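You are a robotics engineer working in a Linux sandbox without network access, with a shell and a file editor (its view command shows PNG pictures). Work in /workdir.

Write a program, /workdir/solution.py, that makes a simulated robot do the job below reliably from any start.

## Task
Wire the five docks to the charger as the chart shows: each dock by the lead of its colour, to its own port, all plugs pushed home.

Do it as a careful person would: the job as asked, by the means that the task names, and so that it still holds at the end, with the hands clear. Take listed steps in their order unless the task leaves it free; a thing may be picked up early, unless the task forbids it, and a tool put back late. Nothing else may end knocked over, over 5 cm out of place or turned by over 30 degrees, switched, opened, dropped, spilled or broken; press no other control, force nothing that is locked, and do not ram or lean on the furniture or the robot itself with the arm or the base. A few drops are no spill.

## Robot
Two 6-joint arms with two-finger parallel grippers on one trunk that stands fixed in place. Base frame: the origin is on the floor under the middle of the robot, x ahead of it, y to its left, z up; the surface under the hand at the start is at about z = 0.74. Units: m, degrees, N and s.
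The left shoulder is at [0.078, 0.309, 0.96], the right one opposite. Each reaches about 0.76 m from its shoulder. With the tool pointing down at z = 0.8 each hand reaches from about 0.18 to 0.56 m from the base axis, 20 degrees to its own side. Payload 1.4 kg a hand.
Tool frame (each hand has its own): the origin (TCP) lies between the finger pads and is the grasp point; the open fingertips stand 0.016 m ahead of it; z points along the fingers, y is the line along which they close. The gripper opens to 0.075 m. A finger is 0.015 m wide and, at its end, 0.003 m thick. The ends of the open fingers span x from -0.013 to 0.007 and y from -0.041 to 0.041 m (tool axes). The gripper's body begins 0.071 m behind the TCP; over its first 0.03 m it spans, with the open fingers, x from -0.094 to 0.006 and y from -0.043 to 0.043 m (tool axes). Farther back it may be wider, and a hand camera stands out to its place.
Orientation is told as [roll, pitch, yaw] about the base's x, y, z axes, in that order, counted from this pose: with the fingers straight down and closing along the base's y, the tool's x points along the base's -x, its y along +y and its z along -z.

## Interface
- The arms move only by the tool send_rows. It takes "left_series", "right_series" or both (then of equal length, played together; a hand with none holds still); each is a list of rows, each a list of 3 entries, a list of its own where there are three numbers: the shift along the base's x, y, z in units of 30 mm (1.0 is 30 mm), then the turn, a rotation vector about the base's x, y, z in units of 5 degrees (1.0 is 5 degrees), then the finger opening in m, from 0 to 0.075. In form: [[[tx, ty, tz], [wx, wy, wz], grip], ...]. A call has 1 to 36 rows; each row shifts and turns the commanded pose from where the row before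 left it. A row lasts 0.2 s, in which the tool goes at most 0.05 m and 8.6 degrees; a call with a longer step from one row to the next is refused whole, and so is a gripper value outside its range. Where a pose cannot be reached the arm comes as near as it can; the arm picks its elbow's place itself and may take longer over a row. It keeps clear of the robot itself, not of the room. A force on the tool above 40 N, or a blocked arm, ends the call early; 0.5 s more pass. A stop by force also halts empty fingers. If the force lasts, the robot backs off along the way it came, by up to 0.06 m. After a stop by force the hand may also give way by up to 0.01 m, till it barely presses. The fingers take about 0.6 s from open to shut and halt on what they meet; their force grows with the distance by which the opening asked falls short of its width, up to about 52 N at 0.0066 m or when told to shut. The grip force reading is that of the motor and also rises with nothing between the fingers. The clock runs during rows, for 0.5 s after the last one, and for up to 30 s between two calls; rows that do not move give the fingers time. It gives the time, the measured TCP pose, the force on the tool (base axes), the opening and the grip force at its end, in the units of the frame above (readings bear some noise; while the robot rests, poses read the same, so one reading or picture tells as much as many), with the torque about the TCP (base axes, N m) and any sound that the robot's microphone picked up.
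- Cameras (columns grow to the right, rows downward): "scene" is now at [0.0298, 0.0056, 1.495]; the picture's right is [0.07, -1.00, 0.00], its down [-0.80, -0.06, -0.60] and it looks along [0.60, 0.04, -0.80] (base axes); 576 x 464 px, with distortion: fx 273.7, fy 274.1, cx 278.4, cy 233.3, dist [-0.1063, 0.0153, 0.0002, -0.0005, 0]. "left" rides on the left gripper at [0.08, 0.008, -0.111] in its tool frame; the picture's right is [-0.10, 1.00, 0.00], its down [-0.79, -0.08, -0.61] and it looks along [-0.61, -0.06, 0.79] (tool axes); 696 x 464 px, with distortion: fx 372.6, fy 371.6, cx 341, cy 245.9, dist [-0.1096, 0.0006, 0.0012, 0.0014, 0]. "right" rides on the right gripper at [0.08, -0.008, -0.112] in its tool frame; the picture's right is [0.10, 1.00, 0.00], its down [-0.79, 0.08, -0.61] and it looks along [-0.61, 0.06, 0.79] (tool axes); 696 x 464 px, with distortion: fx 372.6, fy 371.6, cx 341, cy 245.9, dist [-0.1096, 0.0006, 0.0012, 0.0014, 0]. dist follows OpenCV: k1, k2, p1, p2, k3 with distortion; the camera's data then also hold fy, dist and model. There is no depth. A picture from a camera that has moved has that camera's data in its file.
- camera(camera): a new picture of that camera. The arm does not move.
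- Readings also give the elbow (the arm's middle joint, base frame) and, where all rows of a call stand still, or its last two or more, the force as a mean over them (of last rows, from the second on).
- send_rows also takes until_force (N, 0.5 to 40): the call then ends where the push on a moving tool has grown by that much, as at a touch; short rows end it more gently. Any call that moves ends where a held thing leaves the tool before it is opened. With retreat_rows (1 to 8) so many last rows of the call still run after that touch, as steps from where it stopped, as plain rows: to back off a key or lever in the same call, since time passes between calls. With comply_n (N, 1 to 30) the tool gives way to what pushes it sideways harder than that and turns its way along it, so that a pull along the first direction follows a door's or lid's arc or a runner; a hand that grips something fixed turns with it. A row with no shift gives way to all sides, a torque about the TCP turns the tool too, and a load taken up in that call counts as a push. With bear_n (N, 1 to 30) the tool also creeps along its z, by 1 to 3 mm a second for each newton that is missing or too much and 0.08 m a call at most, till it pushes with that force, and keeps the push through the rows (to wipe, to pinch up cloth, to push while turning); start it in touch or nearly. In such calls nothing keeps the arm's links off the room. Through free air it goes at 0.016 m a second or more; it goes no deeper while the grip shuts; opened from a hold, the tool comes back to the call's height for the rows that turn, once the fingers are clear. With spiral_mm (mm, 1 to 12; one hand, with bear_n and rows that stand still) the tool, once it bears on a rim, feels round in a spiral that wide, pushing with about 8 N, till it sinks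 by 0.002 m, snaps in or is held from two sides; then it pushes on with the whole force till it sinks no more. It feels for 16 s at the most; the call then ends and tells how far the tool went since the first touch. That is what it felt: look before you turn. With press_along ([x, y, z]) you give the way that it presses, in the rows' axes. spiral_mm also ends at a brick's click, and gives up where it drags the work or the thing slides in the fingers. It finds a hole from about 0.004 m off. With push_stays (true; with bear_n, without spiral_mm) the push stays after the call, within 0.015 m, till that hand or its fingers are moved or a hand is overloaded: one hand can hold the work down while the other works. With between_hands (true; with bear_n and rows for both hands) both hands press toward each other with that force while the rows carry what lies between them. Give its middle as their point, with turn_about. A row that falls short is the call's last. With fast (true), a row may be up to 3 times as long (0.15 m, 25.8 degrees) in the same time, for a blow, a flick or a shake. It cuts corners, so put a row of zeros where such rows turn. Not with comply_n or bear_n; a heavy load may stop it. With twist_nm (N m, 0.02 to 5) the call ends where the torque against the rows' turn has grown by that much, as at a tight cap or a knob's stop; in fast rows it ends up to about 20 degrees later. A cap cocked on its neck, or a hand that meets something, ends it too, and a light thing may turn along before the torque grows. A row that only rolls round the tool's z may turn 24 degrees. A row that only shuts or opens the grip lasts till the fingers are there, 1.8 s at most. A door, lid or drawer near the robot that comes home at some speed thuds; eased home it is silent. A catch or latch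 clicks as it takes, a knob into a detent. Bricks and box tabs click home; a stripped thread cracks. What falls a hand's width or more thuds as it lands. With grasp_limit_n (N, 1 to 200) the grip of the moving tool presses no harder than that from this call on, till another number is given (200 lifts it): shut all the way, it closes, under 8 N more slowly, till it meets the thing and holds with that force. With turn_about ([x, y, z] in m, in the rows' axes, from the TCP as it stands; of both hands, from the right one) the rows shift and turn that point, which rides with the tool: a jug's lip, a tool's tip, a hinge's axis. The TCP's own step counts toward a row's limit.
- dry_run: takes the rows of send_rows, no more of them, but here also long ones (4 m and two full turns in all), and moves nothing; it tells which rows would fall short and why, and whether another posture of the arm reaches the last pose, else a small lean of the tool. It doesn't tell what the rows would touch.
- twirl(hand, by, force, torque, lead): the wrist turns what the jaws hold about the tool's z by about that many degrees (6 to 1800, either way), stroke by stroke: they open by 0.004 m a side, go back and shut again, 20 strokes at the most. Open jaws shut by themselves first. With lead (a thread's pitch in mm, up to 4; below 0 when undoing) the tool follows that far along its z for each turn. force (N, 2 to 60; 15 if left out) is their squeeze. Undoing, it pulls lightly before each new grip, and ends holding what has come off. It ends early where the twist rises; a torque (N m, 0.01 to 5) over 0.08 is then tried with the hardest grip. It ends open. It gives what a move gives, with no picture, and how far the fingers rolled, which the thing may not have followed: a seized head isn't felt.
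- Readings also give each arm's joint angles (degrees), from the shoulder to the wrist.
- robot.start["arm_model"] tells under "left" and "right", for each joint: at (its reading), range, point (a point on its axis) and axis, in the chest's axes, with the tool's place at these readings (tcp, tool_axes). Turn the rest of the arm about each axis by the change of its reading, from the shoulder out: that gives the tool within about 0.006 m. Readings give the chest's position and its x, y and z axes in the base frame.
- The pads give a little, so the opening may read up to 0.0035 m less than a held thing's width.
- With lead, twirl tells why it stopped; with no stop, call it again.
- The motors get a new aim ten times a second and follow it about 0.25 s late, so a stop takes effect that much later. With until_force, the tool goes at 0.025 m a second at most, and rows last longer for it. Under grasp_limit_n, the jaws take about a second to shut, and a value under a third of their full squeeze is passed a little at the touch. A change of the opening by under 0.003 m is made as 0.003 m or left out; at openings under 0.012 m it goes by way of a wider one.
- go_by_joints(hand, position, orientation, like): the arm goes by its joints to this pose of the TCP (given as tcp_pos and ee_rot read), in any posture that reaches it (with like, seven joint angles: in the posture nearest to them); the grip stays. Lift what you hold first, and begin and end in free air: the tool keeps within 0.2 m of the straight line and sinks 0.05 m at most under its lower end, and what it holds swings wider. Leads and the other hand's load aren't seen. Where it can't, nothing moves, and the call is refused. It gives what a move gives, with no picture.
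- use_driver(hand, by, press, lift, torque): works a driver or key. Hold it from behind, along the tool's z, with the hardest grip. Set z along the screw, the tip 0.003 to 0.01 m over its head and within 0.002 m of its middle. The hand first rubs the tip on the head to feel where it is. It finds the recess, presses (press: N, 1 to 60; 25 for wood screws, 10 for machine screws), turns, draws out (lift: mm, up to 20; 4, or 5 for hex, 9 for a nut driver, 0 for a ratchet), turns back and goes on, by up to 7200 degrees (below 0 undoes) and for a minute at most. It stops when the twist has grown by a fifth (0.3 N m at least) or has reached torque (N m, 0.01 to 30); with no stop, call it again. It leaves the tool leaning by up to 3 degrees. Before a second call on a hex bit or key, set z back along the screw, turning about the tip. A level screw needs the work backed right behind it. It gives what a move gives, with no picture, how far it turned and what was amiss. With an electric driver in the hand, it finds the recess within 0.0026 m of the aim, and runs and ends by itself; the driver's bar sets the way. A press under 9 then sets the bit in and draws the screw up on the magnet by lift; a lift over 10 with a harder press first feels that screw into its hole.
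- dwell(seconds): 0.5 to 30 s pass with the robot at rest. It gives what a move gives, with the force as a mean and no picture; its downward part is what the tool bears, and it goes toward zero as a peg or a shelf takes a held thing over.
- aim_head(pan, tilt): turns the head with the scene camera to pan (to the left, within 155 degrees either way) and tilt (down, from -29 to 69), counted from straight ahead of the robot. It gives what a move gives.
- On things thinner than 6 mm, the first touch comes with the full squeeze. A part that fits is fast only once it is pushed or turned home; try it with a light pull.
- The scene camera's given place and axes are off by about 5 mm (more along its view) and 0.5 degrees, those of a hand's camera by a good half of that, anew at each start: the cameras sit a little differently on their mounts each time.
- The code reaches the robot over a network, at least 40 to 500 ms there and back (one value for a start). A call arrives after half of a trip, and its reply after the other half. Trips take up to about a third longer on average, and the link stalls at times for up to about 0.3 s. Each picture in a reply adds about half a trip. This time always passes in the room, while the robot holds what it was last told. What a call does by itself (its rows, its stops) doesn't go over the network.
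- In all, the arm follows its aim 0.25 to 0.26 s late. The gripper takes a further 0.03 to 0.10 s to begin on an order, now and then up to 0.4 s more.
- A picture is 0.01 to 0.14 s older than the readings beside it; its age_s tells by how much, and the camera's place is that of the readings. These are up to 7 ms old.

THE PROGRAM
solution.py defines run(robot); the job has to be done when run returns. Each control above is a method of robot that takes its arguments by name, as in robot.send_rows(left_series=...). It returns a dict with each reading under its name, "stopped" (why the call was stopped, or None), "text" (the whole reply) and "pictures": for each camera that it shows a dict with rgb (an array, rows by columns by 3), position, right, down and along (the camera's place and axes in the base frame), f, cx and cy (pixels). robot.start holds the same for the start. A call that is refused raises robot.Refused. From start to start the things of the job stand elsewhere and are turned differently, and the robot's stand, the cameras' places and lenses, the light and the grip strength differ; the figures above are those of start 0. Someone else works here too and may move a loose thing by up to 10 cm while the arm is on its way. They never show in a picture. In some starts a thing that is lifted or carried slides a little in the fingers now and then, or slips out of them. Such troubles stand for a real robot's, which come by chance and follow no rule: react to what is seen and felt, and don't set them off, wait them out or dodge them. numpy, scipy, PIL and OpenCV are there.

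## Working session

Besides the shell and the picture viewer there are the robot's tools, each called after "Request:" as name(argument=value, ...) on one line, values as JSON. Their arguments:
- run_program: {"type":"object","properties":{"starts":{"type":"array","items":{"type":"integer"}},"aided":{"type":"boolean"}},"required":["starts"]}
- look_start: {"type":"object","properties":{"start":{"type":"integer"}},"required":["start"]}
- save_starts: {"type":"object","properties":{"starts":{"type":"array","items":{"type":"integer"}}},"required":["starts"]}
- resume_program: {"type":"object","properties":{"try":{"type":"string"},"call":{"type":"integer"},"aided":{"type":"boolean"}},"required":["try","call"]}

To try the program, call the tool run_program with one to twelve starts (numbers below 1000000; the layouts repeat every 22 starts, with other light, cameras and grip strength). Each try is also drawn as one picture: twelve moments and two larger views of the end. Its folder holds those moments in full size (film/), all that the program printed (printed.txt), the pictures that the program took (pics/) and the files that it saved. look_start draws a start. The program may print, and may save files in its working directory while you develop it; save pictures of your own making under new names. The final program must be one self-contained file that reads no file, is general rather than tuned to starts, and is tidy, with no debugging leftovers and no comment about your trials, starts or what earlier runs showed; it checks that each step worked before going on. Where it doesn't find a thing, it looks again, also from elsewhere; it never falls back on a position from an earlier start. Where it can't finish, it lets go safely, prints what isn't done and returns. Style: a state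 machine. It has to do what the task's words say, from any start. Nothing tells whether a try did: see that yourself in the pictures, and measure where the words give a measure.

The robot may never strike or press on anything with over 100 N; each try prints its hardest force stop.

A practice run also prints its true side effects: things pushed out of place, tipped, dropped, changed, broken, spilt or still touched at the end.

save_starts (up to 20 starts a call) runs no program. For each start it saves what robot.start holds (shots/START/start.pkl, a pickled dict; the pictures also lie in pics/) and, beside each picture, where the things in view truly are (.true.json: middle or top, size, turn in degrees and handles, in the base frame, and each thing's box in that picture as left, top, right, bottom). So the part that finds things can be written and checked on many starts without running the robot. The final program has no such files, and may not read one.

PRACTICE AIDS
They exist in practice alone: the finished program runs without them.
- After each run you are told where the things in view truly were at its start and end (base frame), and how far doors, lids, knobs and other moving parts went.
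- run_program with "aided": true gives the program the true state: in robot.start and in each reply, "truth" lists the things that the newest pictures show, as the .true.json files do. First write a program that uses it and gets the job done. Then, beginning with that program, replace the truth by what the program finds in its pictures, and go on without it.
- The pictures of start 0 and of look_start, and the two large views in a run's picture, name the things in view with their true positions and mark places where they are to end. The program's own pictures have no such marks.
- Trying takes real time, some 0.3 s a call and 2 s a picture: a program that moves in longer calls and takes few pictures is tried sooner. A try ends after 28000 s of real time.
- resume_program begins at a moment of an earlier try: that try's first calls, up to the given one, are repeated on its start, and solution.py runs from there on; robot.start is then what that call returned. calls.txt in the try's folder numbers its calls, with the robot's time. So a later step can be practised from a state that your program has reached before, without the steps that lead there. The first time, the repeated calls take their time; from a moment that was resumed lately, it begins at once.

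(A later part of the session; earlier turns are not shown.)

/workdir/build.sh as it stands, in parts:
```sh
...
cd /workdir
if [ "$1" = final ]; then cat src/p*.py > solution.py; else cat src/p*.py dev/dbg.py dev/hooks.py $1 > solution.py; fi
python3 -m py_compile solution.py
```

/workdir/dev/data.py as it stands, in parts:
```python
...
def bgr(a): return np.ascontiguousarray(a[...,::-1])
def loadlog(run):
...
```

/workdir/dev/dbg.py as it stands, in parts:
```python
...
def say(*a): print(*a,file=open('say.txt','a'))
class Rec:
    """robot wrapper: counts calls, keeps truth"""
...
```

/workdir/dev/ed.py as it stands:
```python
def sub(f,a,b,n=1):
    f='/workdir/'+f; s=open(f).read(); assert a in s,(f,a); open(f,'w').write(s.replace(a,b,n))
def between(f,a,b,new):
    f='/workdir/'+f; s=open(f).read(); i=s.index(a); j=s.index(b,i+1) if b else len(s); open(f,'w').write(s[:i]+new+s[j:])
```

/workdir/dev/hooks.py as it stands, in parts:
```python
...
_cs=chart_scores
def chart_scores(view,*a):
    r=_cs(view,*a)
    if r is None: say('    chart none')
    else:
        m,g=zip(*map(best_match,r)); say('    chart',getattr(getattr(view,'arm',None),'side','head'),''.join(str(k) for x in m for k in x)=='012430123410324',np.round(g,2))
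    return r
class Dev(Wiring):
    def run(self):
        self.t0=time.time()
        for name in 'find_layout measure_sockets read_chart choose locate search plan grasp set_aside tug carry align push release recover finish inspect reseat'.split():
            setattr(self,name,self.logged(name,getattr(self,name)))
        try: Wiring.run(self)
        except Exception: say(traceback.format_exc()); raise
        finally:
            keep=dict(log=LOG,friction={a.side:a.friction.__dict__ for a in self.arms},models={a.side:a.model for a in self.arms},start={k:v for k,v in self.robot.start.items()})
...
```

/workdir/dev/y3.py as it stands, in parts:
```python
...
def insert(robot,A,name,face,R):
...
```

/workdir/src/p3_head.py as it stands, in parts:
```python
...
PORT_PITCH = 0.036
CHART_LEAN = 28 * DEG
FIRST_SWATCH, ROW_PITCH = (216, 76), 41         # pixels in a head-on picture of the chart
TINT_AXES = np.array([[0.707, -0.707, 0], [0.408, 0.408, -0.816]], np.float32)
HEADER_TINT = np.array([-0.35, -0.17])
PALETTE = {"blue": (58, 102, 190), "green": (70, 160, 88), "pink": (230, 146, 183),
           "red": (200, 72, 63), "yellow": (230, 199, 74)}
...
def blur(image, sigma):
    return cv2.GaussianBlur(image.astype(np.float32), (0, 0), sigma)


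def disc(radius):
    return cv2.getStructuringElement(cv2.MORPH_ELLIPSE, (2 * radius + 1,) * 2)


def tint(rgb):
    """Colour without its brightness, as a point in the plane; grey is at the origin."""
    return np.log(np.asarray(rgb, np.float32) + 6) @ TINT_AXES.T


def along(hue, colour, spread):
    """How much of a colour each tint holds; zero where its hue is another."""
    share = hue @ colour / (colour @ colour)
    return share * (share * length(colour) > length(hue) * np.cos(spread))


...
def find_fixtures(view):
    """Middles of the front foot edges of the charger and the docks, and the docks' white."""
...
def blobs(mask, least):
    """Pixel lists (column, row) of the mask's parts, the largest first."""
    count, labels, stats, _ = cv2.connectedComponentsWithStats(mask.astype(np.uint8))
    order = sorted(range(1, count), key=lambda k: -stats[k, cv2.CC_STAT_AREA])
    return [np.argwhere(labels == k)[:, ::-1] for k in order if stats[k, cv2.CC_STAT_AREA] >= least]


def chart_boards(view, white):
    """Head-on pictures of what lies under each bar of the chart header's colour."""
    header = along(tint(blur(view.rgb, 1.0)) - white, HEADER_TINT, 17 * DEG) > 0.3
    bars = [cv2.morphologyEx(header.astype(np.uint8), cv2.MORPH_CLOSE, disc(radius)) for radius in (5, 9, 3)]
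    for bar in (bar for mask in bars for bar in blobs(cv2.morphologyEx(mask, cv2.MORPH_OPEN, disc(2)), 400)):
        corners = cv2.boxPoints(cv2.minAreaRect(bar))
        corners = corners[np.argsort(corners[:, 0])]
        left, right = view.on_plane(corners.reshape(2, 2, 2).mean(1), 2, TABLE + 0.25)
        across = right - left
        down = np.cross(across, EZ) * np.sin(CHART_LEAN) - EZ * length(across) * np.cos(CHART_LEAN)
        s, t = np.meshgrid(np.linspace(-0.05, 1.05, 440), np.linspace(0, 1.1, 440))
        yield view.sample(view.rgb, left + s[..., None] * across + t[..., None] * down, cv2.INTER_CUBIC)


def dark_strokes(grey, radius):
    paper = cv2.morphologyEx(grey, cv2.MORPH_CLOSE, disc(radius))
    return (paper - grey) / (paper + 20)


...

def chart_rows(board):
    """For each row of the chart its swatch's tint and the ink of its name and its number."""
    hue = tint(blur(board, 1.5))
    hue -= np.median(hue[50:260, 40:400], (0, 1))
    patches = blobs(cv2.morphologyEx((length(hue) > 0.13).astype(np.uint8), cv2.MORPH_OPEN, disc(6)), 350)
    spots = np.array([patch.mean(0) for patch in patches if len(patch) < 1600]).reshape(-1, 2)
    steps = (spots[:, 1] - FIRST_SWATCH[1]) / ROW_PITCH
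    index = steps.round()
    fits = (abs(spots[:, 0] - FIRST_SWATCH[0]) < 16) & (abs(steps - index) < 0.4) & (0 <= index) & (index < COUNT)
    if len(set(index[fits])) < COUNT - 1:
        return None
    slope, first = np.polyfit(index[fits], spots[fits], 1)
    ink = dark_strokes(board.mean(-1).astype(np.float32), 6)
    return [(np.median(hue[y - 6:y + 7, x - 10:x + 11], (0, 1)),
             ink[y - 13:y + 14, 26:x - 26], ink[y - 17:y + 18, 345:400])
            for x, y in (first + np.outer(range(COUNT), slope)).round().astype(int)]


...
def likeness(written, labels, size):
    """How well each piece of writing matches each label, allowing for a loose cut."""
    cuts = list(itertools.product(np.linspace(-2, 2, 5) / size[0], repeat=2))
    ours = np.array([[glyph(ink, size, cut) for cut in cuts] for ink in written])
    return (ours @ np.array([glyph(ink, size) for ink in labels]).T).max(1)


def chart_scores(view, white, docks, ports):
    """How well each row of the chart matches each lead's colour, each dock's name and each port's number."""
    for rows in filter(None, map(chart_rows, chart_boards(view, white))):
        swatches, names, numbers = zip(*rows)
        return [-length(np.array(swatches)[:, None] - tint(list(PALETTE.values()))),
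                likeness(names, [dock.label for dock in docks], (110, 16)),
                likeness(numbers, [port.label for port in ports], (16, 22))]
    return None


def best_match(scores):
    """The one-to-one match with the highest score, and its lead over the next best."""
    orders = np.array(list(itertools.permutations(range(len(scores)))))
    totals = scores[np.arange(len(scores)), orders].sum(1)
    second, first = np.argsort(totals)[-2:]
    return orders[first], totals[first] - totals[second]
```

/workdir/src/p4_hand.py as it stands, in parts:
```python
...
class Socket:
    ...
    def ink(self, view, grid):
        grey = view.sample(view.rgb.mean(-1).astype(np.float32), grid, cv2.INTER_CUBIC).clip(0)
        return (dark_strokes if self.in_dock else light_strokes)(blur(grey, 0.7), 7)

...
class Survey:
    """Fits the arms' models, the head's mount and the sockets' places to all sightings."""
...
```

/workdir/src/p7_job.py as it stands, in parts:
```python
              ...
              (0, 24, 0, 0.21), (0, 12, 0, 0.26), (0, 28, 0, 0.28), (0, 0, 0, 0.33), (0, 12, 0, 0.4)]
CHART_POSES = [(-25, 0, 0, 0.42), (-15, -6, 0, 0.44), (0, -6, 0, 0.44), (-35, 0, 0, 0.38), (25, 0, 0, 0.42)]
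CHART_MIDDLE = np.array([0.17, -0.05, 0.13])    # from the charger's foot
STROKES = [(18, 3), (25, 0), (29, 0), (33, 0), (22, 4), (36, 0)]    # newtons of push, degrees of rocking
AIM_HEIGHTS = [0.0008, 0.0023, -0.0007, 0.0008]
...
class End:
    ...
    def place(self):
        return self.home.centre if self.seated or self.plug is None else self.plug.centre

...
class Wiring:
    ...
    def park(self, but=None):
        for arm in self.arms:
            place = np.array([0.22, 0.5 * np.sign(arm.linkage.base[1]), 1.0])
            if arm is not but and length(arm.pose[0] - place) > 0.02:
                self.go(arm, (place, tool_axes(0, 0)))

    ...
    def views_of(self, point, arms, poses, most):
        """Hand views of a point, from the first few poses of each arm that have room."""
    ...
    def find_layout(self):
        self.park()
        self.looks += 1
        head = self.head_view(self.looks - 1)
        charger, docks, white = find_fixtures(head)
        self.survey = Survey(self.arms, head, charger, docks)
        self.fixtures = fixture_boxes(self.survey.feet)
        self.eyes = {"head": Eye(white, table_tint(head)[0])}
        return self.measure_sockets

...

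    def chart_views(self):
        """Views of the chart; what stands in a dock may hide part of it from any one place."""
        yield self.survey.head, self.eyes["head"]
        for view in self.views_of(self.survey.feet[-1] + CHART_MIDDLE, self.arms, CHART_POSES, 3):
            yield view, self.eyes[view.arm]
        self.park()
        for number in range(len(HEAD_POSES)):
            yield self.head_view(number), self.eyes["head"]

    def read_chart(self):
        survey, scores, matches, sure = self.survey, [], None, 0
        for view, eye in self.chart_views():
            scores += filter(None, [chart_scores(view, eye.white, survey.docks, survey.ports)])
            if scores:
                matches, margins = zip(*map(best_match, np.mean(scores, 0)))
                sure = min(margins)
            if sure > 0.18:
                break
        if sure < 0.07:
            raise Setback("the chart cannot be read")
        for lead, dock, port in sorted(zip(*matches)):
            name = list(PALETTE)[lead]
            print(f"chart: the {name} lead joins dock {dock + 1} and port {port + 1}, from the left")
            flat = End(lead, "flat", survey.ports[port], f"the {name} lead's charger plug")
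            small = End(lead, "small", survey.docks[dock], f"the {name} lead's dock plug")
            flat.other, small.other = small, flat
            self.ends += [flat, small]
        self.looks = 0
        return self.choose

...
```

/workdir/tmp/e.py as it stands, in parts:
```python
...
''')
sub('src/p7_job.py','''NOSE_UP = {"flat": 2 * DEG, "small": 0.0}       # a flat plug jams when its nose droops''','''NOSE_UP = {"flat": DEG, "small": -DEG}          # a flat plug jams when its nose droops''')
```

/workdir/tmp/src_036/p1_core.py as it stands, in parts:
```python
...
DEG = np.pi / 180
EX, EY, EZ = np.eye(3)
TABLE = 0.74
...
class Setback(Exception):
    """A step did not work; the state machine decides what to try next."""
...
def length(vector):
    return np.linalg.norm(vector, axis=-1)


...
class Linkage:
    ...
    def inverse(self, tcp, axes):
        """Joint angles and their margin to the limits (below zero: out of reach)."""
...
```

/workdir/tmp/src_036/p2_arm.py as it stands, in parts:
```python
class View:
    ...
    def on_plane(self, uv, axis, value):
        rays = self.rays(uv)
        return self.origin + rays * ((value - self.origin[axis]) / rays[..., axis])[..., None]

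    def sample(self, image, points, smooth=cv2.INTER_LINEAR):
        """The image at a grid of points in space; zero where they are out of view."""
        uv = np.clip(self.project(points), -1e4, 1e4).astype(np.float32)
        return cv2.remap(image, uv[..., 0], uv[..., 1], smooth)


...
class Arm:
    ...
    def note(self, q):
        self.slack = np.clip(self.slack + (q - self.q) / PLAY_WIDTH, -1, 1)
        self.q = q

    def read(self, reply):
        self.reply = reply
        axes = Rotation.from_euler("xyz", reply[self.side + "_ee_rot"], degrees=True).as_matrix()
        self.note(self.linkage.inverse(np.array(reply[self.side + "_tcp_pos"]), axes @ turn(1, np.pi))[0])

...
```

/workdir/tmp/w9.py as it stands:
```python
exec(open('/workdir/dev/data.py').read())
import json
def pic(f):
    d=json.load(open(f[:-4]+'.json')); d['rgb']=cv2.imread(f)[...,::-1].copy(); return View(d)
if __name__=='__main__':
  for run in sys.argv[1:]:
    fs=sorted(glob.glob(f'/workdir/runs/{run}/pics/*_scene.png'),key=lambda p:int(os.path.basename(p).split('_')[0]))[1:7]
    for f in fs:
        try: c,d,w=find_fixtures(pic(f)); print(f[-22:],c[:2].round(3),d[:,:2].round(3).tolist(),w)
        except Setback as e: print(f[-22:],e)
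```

View /workdir/tmp/a.png

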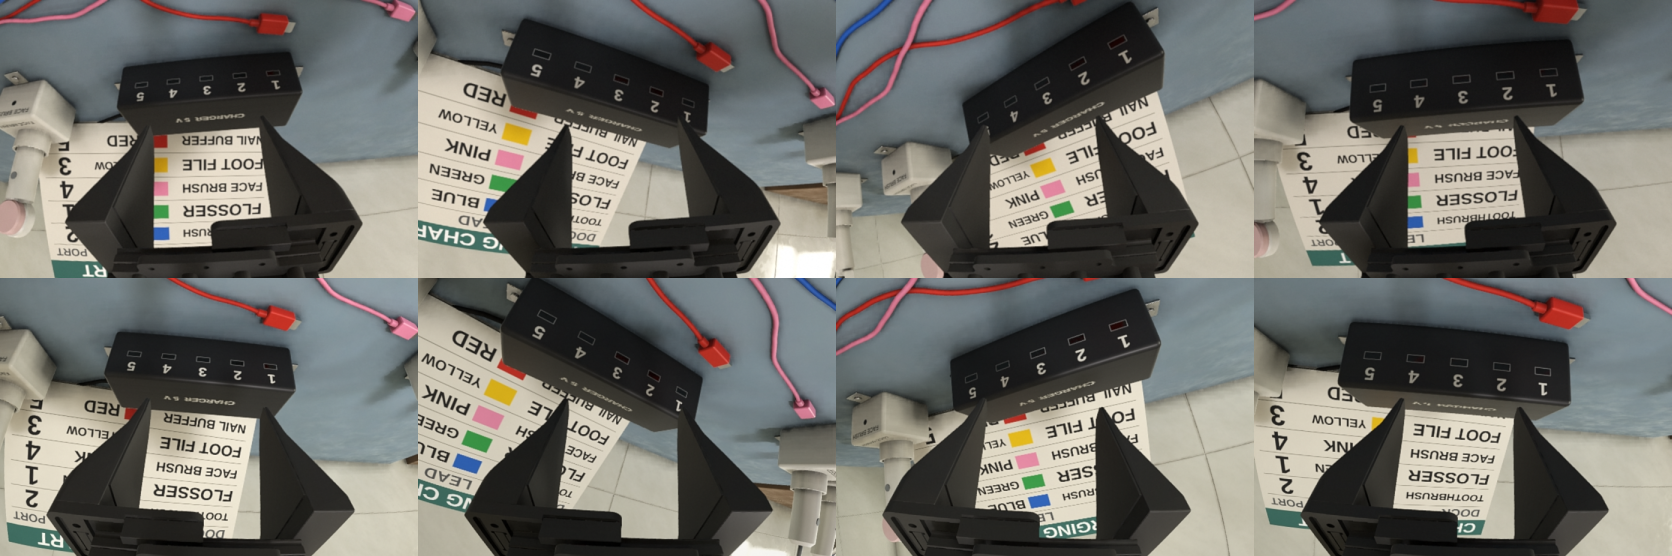

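```bash
cd /workdir; python3 - <<'E'
import sys; sys.path.insert(0,'dev')
from ed import *
f='src/p3_head.py'
between(f,'def chart_boards(view, white):','def dark_strokes(','''def find_chart(view, white):
    """A grid of points on the chart: the board under a bar of the header's colour, with a column of swatches."""
    header = along(tint(blur(view.rgb, 1.0)) - white, HEADER_TINT, 17 * DEG) > 0.3
    for radius in (5, 9, 3):
        bars = cv2.morphologyEx(header.astype(np.uint8), cv2.MORPH_CLOSE, disc(radius))
        for bar in blobs(cv2.morphologyEx(bars, cv2.MORPH_OPEN, disc(2)), 400):
            corners = cv2.boxPoints(cv2.minAreaRect(bar))
            corners = corners[np.argsort(corners[:, 0])]
            left, right = view.on_plane(corners.reshape(2, 2, 2).mean(1), 2, HEADER_HEIGHT)
            across = right - left
            down = np.cross(across, EZ) * np.sin(CHART_LEAN) - EZ * length(across) * np.cos(CHART_LEAN)
            s, t = np.meshgrid(np.linspace(-0.05, 1.05, 440), np.linspace(0, 0.75, 300))
            board = left + s[..., None] * across + t[..., None] * down
            if chart_rows(view, board):
                return board
    raise Setback("no chart in view")


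''')
sub(f,'CHART_LEAN = 28 * DEG\n','CHART_LEAN, HEADER_HEIGHT = 28 * DEG, TABLE + 0.25\n')
sub(f,'''def chart_rows(board):
    """For each row of the chart its swatch's tint and the ink of its name and its number."""
    hue = tint(blur(board, 1.5))
''','''def chart_rows(view, board):
    """For each row of the chart its swatch's tint and the ink of its name and its number."""
    rgb = view.sample(view.rgb, board, cv2.INTER_CUBIC)
    hue = tint(blur(rgb, 1.5))
''')
sub(f,'dark_strokes(board.mean(-1)','dark_strokes(rgb.mean(-1)')
sub(f,'ink[y - 13:y + 14, 26:x - 26], ink[y - 17:y + 18, 345:400])','ink[y - 13:y + 14, x - 190:x - 26], ink[y - 17:y + 18, x + 129:x + 184])')
between(f,'def chart_scores(','def best_match(','''def chart_scores(rows, docks, ports):
    """How well each row of the chart matches each lead's colour, each dock's name and each port's number."""
    swatches, names, numbers = zip(*rows)
    return [-length(np.array(swatches)[:, None] - tint(list(PALETTE.values()))),
            likeness(names, [dock.label for dock in docks], (110, 16)),
            likeness(numbers, [port.label for port in ports], (16, 22))]


''')
E
cat > tmp/y1.py <<'E'
exec(open('/workdir/tmp/w9.py').read().split("if __name__")[0])
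def hand(arm,f):
    view=pic(f); axes = view.told[1] @ arm.mount[1].T
    arm.note(arm.linkage.inverse(view.told[0] - axes @ arm.mount[0], axes)[0]); view.arm, view.q, view.slack, view.width = arm, arm.q, arm.slack*0, 0.075
    return arm.place(view)
if __name__=='__main__':
  rows=[]
  for run,f in (('039_start11','030_left'),('039_start11','075_right'),('039_start133','030_left')):
    D=loadlog(run); arms=D['arms']
    head=pic(sorted(glob.glob(f'/workdir/runs/{run}/pics/*_scene.png'))[1]); c,d,w=find_fixtures(head)
    v=hand(arms[f.split('_')[1]],f'/workdir/runs/{run}/pics/{f}.png')
    ims=[]
    for h in (0.21,0.23,0.25):
        HEADER_HEIGHT=TABLE+h; b=find_chart(head,w); ims.append(bgr(v.sample(v.rgb,b)))
    ims.append(bgr(head.sample(head.rgb,b)))
    for im in ims:
        for k in range(5): cv2.circle(im,(216,76+41*k),3,(255,255,255),-1)
    rows.append(np.hstack(ims))
  cv2.imwrite('/workdir/tmp/a.png',np.vstack(rows))
E
python3 tmp/y1.py
```

```text
(no output)
```

View /workdir/tmp/a.png

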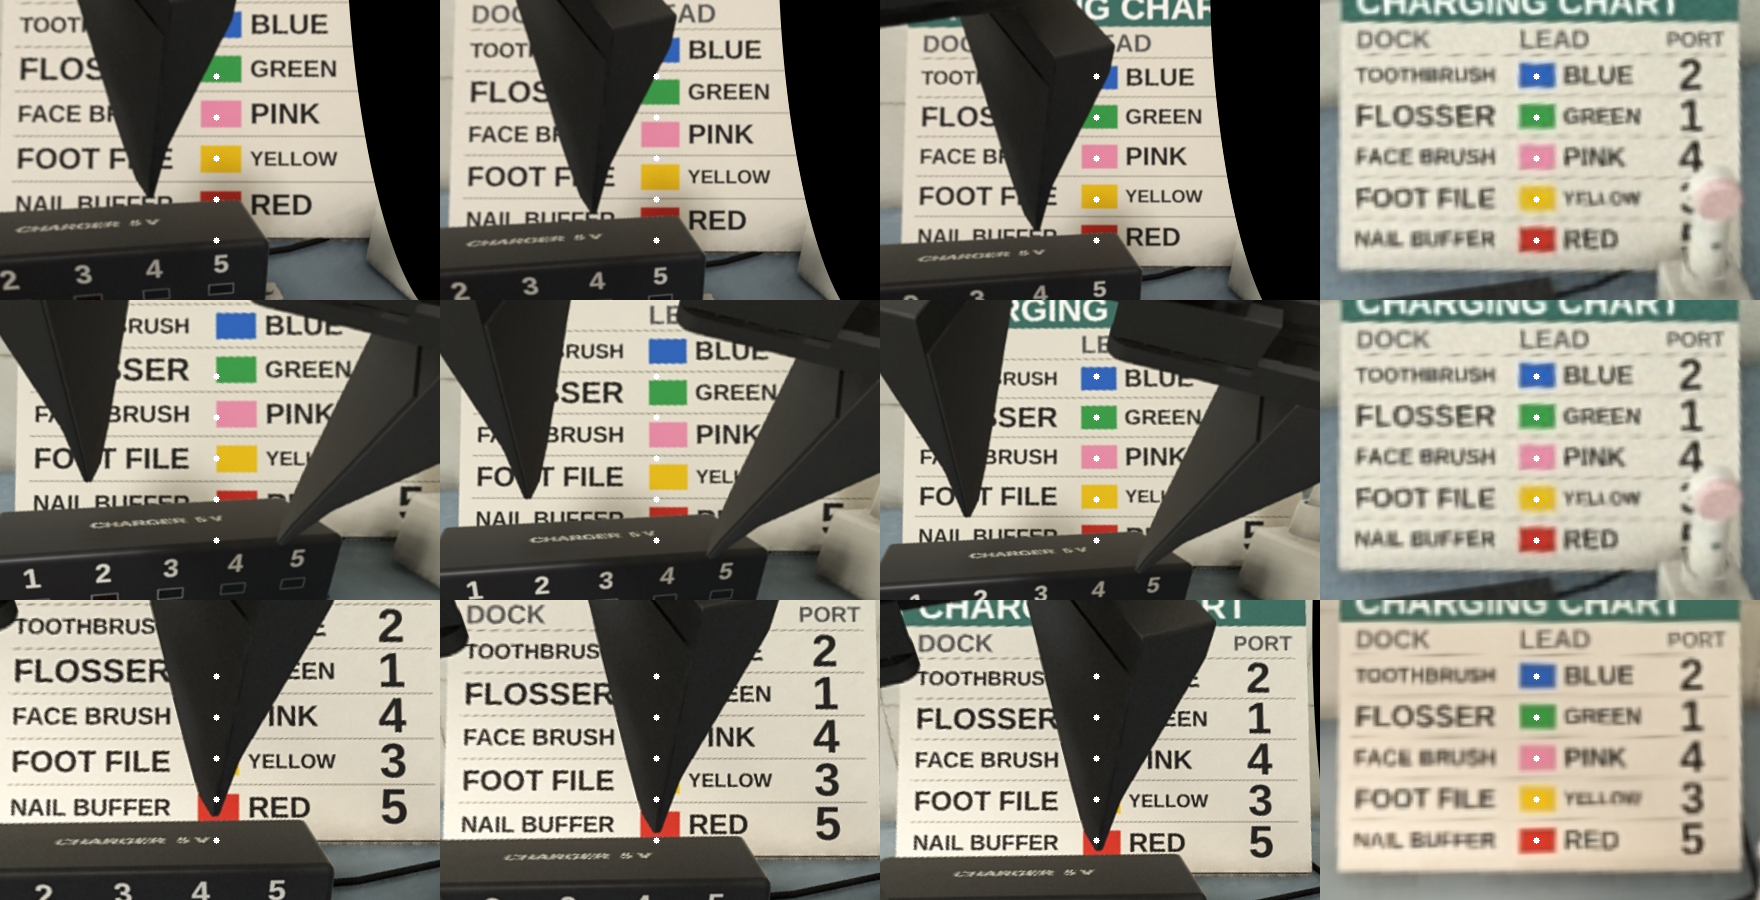

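```bash
cd /workdir; python3 - <<'E'
import sys; sys.path.insert(0,'dev')
from ed import *
f='src/p7_job.py'
sub(f,'''        self.survey = Survey(self.arms, head, charger, docks)
''','''        self.chart = find_chart(head, white)
        self.survey = Survey(self.arms, head, charger, docks)
''')
between(f,'    def chart_views(self):','        for lead, dock, port in sorted','''    def read_chart(self):
        """Reads the chart from the head and, where something hides part of it, also from the hands."""
        survey, scores, matches, sure = self.survey, [], None, 0
        from_hands = self.views_of(self.chart[145, 240], self.arms, CHART_POSES, 3)
        for view in itertools.chain([survey.head], from_hands):
            rows = chart_rows(view, self.chart)
            if rows:
                scores.append(chart_scores(rows, survey.docks, survey.ports))
                matches, margins = zip(*map(best_match, np.mean(scores, 0)))
                sure = min(margins)
            if sure > 0.18:
                break
        if sure < 0.08:
            raise Setback("the chart cannot be read")
''')
between(f,'CHART_POSES = ','STROKES = ','''CHART_POSES = [(-28, 45, 0, 0.5), (-15, 50, 0, 0.5), (-38, 50, 0, 0.5), (0, 50, 0, 0.52), (15, 50, 0, 0.5)]
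''')
between('dev/hooks.py','def chart_scores(view,*a):','class Dev(Wiring):','''def chart_scores(*a):
    r=_cs(*a)
    m,g=zip(*map(best_match,r)); say('    chart',''.join(str(k) for x in m for k in x)=='012430123410324',np.round(g,2))
    return r
''')
E
cat > dev/survey_only.py <<'E'

class Only(Dev):
    def read_chart(self):
        for view in itertools.chain([self.survey.head],self.views_of(self.chart[145, 240], self.arms, CHART_POSES, 3)):
            rows=chart_rows(view,self.chart); say(getattr(getattr(view,'arm',None),'side','head'),rows is not None)
            cv2.imwrite('board%d.png'%self.robot.n,view.sample(view.rgb,self.chart)[...,::-1])
            if rows: chart_scores(rows,self.survey.docks,self.survey.ports)
        self.park()
        return None
def run(robot):
    Only(Rec(robot)).run()
E
./build.sh dev/survey_only.py
```

```text
(no output)
```

Request:
run_program(starts=[11,12,121], aided=true)

```text
start 11: the program ran to its end; ended at 156 s after 76 calls; force stops 0; side effects: none; picture: runs/040_start11/film.png
truly, at the start (base frame, m): blue lead middle [0.428, 0.074, 0.742]; blue flat plug middle [0.415, 0.32, 0.745], turned 3.0 degrees; blue small plug middle [0.441, -0.172, 0.745], turned -177.0 degrees; green lead middle [0.346, -0.101, 0.742]; green flat plug middle [0.347, 0.145, 0.745], turned -1.0 degrees; green small plug middle [0.345, -0.345, 0.745], turned 180.0 degrees; pink lead middle [0.477, -0.041, 0.744]; pink flat plug middle [0.505, 0.199, 0.745], turned -7.0 degrees; pink small plug middle [0.471, -0.285, 0.746], turned 180.0 degrees; yellow lead middle [0.368, 0.008, 0.742]; yellow flat plug middle [0.355, 0.254, 0.745], turned 3.0 degrees; yellow small plug middle [0.381, -0.238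, 0.745], turned -177.0 degrees; red lead middle [0.467, -0.172, 0.742]; red flat plug middle [0.525, 0.064, 0.745], turned -10.0 degrees; red small plug middle [0.407, -0.408, 0.745], turned 165.0 degrees; cordless toothbrush middle [0.533, 0.38, 0.883], turned -90.0 degrees
truly, at the end (base frame, m): blue lead middle [0.428, 0.074, 0.742]; blue flat plug middle [0.415, 0.32, 0.745], turned 3.0 degrees; blue small plug middle [0.441, -0.172, 0.745], turned -177.0 degrees; green lead middle [0.346, -0.101, 0.742]; green flat plug middle [0.347, 0.145, 0.745], turned -1.0 degrees; green small plug middle [0.345, -0.345, 0.745], turned 180.0 degrees; pink lead middle [0.477, -0.041, 0.744]; pink flat plug middle [0.505, 0.199, 0.745], turned -7.0 degrees; pink small plug middle [0.471, -0.285, 0.746], turned 180.0 degrees; yellow lead middle [0.368, 0.008, 0.742]; yellow flat plug middle [0.355, 0.254, 0.745], turned 3.0 degrees; yellow small plug middle [0.381, -0.238, 0.745], turned -177.0 degrees; red lead middle [0.467, -0.172, 0.742]; red flat plug middle [0.525, 0.064, 0.745], turned -10.0 degrees; red small plug middle [0.407, -0.408, 0.745], turned 165.0 degrees; cordless nail buffer middle [0.533, -0.48, 0.861], turned -90.0 degrees

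start 12: the program ran to its end; ended at 134 s after 72 calls; force stops 0; side effects: none; picture: runs/040_start12/film.png
truly, at the start (base frame, m): blue lead middle [0.388, 0.178, 0.742]; blue flat plug middle [0.376, 0.424, 0.745], turned 3.0 degrees; blue small plug middle [0.4, -0.068, 0.745], turned -177.0 degrees; green lead middle [0.29, 0.14, 0.742]; green flat plug middle [0.281, 0.386, 0.745], turned 2.0 degrees; green small plug middle [0.298, -0.105, 0.745], turned -178.0 degrees; pink lead middle [0.45, 0.103, 0.742]; pink flat plug middle [0.445, 0.349, 0.745], turned 1.0 degrees; pink small plug middle [0.454, -0.143, 0.745], turned -179.0 degrees; yellow lead middle [0.333, 0.181, 0.742]; yellow flat plug middle [0.33, 0.427, 0.745], turned 1.0 degrees; yellow small plug middle [0.338, -0.066, 0.745], turned -179.0 degrees; red lead middle [0.371, 0.011, 0.742]; red flat plug middle [0.358, 0.257, 0.745], turned 3.0 degrees; red small plug middle [0.382, -0.234, 0.745], turned -177.0 degrees; cordless flosser middle [0.483, 0.44, 0.881], turned -90.0 degrees
truly, at the end (base frame, m): blue lead middle [0.388, 0.178, 0.742]; blue flat plug middle [0.376, 0.424, 0.745], turned 3.0 degrees; blue small plug middle [0.4, -0.068, 0.745], turned -177.0 degrees; green lead middle [0.29, 0.14, 0.742]; green flat plug middle [0.281, 0.386, 0.745], turned 2.0 degrees; green small plug middle [0.298, -0.105, 0.745], turned -178.0 degrees; pink lead middle [0.45, 0.103, 0.742]; pink flat plug middle [0.445, 0.349, 0.745], turned 1.0 degrees; pink small plug middle [0.454, -0.143, 0.745], turned -179.0 degrees; yellow lead middle [0.333, 0.181, 0.742]; yellow flat plug middle [0.33, 0.427, 0.745], turned 1.0 degrees; yellow small plug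 middle [0.338, -0.066, 0.745], turned -179.0 degrees; red lead middle [0.371, 0.011, 0.742]; red flat plug middle [0.358, 0.257, 0.745], turned 3.0 degrees; red small plug middle [0.382, -0.234, 0.745], turned -177.0 degrees; cordless toothbrush middle [0.483, 0.53, 0.883], turned -90.0 degrees

start 121: the program ran to its end; ended at 168 s after 76 calls; force stops 0; side effects: none; picture: runs/040_start121/film.png
truly, at the start (base frame, m): blue lead middle [0.428, 0.074, 0.742]; blue flat plug middle [0.415, 0.32, 0.745], turned 3.0 degrees; blue small plug middle [0.441, -0.172, 0.745], turned -177.0 degrees; green lead middle [0.346, -0.101, 0.742]; green flat plug middle [0.347, 0.145, 0.745], turned -1.0 degrees; green small plug middle [0.345, -0.345, 0.745], turned 180.0 degrees; pink lead middle [0.477, -0.041, 0.744]; pink flat plug middle [0.505, 0.199, 0.745], turned -7.0 degrees; pink small plug middle [0.471, -0.285, 0.746], turned 180.0 degrees; yellow lead middle [0.368, 0.008, 0.742]; yellow flat plug middle [0.355, 0.254, 0.745], turned 3.0 degrees; yellow small plug middle [0.381, -0.238, 0.745], turned -177.0 degrees; red lead middle [0.467, -0.172, 0.742]; red flat plug middle [0.525, 0.064, 0.745], turned -10.0 degrees; red small plug middle [0.407, -0.407, 0.745], turned 165.0 degrees; cordless flosser middle [0.533, 0.29, 0.881], turned -90.0 degrees
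truly, at the end (base frame, m): blue lead middle [0.428, 0.074, 0.742]; blue flat plug middle [0.415, 0.32, 0.745], turned 3.0 degrees; blue small plug middle [0.441, -0.172, 0.745], turned -177.0 degrees; green lead middle [0.346, -0.101, 0.742]; green flat plug middle [0.347, 0.145, 0.745], turned -1.0 degrees; green small plug middle [0.345, -0.345, 0.745], turned 180.0 degrees; pink lead middle [0.477, -0.041, 0.744]; pink flat plug middle [0.505, 0.199, 0.745], turned -7.0 degrees; pink small plug middle [0.471, -0.285, 0.746], turned 180.0 degrees; yellow lead middle [0.368, 0.008, 0.742]; yellow flat plug middle [0.355, 0.254, 0.745], turned 3.0 degrees; yellow small plug middle [0.381, -0.238, 0.745], turned -177.0 degrees; red lead middle [0.467, -0.172, 0.742]; red flat plug middle [0.525, 0.064, 0.745], turned -10.0 degrees; red small plug middle [0.407, -0.407, 0.745], turned 165.0 degrees; cordless nail buffer middle [0.533, -0.48, 0.861], turned -90.0 degrees
```

```bash
cd /workdir; R=$(ls runs | tail -1 | cut -c1-3); for d in runs/${R}_*; do echo "$d: $(grep -v '^--' $d/say.txt | tr -s ' ' | tr '\n' ';' | cut -c1-620)"; done; python3 - <<E
import cv2,glob,numpy as np
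rows=[]
for d in sorted(glob.glob('runs/${R}_*')):
    fs=sorted(glob.glob(d+'/board*.png'),key=lambda f:int(f.split('board')[1][:-4]))
    ims=[cv2.resize(cv2.imread(f),None,fx=.6,fy=.6,interpolation=cv2.INTER_AREA) for f in fs]; ims+=[ims[0]*0]*(7-len(ims)); rows.append(np.hstack(ims))
cv2.imwrite('tmp/a.png',np.vstack(rows))
E
```

```text
runs/040_start11: socket err 3.0 [6, 7, 7, 7, 6, 6, 8, 8, 8, 7];head True; chart True [1.09 0.95 0.02];left True; chart True [1. 0.99 0.29];left True; chart True [1.04 0.97 0.18];left True; chart True [1.07 0.86 0.29];right True; chart True [1.04 1.01 0.17];right True; chart False [1.07 1.01 0.05];right True; chart True [1.07 0.98 0.01];END calls 76 sim 156 real 126 cpu 7 setbacks 0 seated 0;
runs/040_start12: socket err 3.2 [6, 7, 6, 7, 5, 5, 6, 7, 7, 5];head True; chart True [1.08 1.02 0.13];left True; chart True [1.05 0.53 0.28];left True; chart True [1.03 1.03 0.26];left True; chart True [1.09 0.59 0.27];right True; chart True [1.09 0.95 0.25];right True; chart False [1.09 0.97 0.04];END calls 72 sim 134 real 109 cpu 7 setbacks 0 seated 0;
runs/040_start121: socket err 3.0 [6, 7, 7, 7, 6, 6, 8, 8, 7, 6];head True; chart True [1.03 0.97 0.06];left True; chart True [0.97 1.02 0.31];left True; chart True [0.98 0.95 0.24];left True; chart True [1.02 0.42 0.3 ];right True; chart False [0.98 0.94 0.08];right True; chart False [1.04 0.99 0.01];right True; chart True [1.04 0.68 0.07];END calls 76 sim 168 real 129 cpu 7 setbacks 0 seated 0;
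```

View /workdir/tmp/a.png

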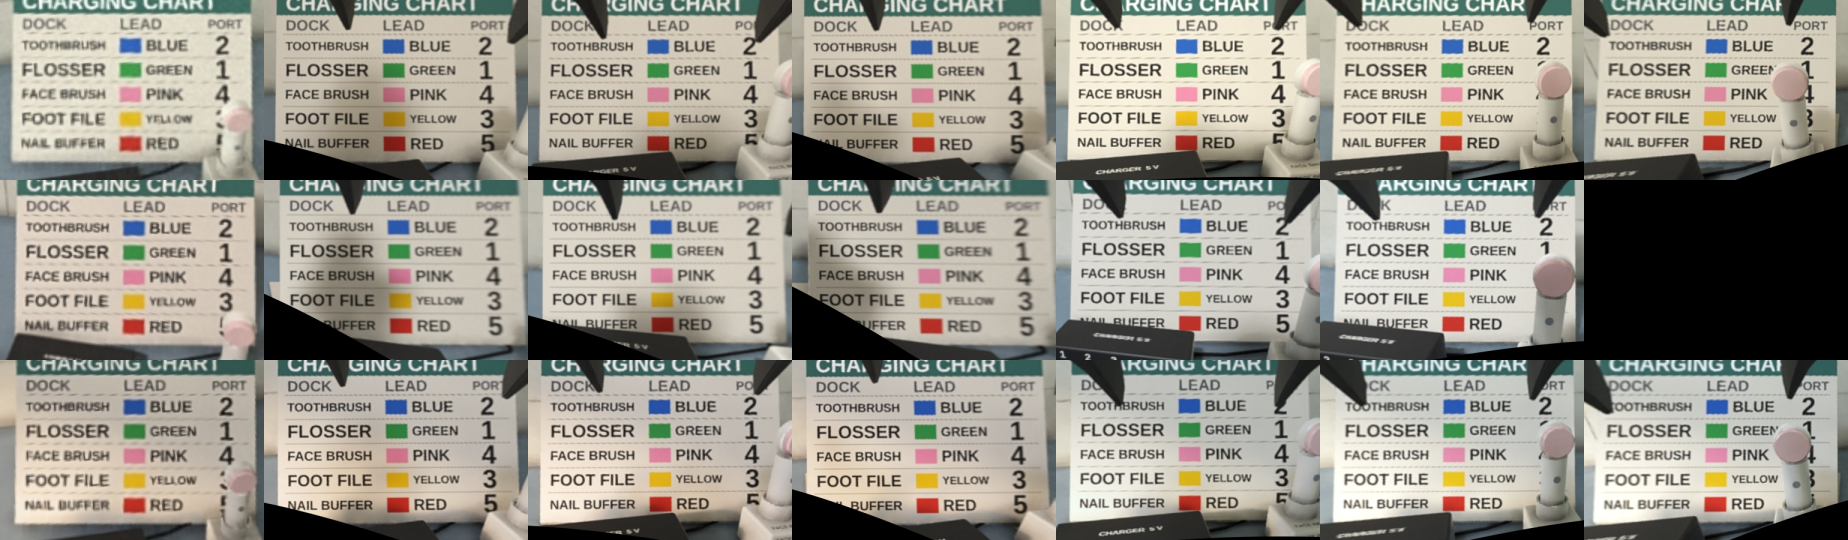

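```bash
cd /workdir; python3 - <<'E'
import sys; sys.path.insert(0,'dev')
from ed import *
f='src/p7_job.py'
between(f,'        survey, scores, matches, sure','        for lead, dock, port in sorted','''        survey, columns = self.survey, [(None, 0)] * 3
        from_hands = self.views_of(self.chart[145, 240], self.arms, CHART_POSES, 3)
        for view in itertools.chain([survey.head], from_hands):
            rows = chart_rows(view, self.chart)
            if rows:
                read = map(best_match, chart_scores(rows, survey.docks, survey.ports))
                columns = [max(both, key=lambda match: match[1]) for both in zip(columns, read)]
            matches, margins = zip(*columns)
            if min(margins) > 0.2:
                break
        if min(margins) < 0.13:
            raise Setback("the chart cannot be read")
''')
E
./build.sh; cat dev/brief.py
```

```text
import sys,re
# brief.py run [from_call] [to_call] [-v]
V='-v' in sys.argv; A=[a for a in sys.argv if a!='-v']
L=open(f'/workdir/runs/{A[1]}/say.txt').read().split('\n')
lo=int(A[2]) if len(A)>2 else 0; hi=int(A[3]) if len(A)>3 else 1e9
n=0; out=''
for l in L:
    m=re.match(r'-- (\w+) #(\d+) t=\d+ ?(\w*)',l)
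    if m: n=int(m[2])
    if not lo<=n<=hi: continue
    l=re.sub(r"the (\w+) lead's (\w)\w+ plug",lambda m:m[1][0].upper()+{'d':'s','c':'f'}[m[2]],l)
    l=re.sub(r' +',' ',l).replace('[ ','[').replace(' ]',']').replace('. ',' ').replace('.]',']')
    l=re.sub(r'stopped in row (\d+) \((\w)\w+ hand\): ',r'r\1 \2 ',l); l=re.sub(r' \(the readings.*|; the commanded.*','',l).replace('HEARD ','*').replace('the force on the tool passed its limit at ','')
    if m:
        if m[1]=='locate': out+=f'\n{m[3]} #{n}'
        elif V or m[1] in('search','tug','inspect','finish','recover','align','reseat'): out+=f' {m[1]}#{n}'
        elif m[1]=='push': out+=' push'
    elif V: out+=' '+l
    elif l.startswith(' hold #'): pass
    elif l.startswith(' land') and 'fixed' not in l: pass
    elif l.startswith(' miss'): out+=' '+re.search(r'miss (\[.*?\])',l)[1]
    elif l.startswith(' low'): out+=' '+re.sub(r' at .*width','',l)
    else: out+=' '+re.sub(r' \|err.*ttilt 0| \|err.*(?= ttilt)','',l)
print(re.sub(' +',' ',out))
```

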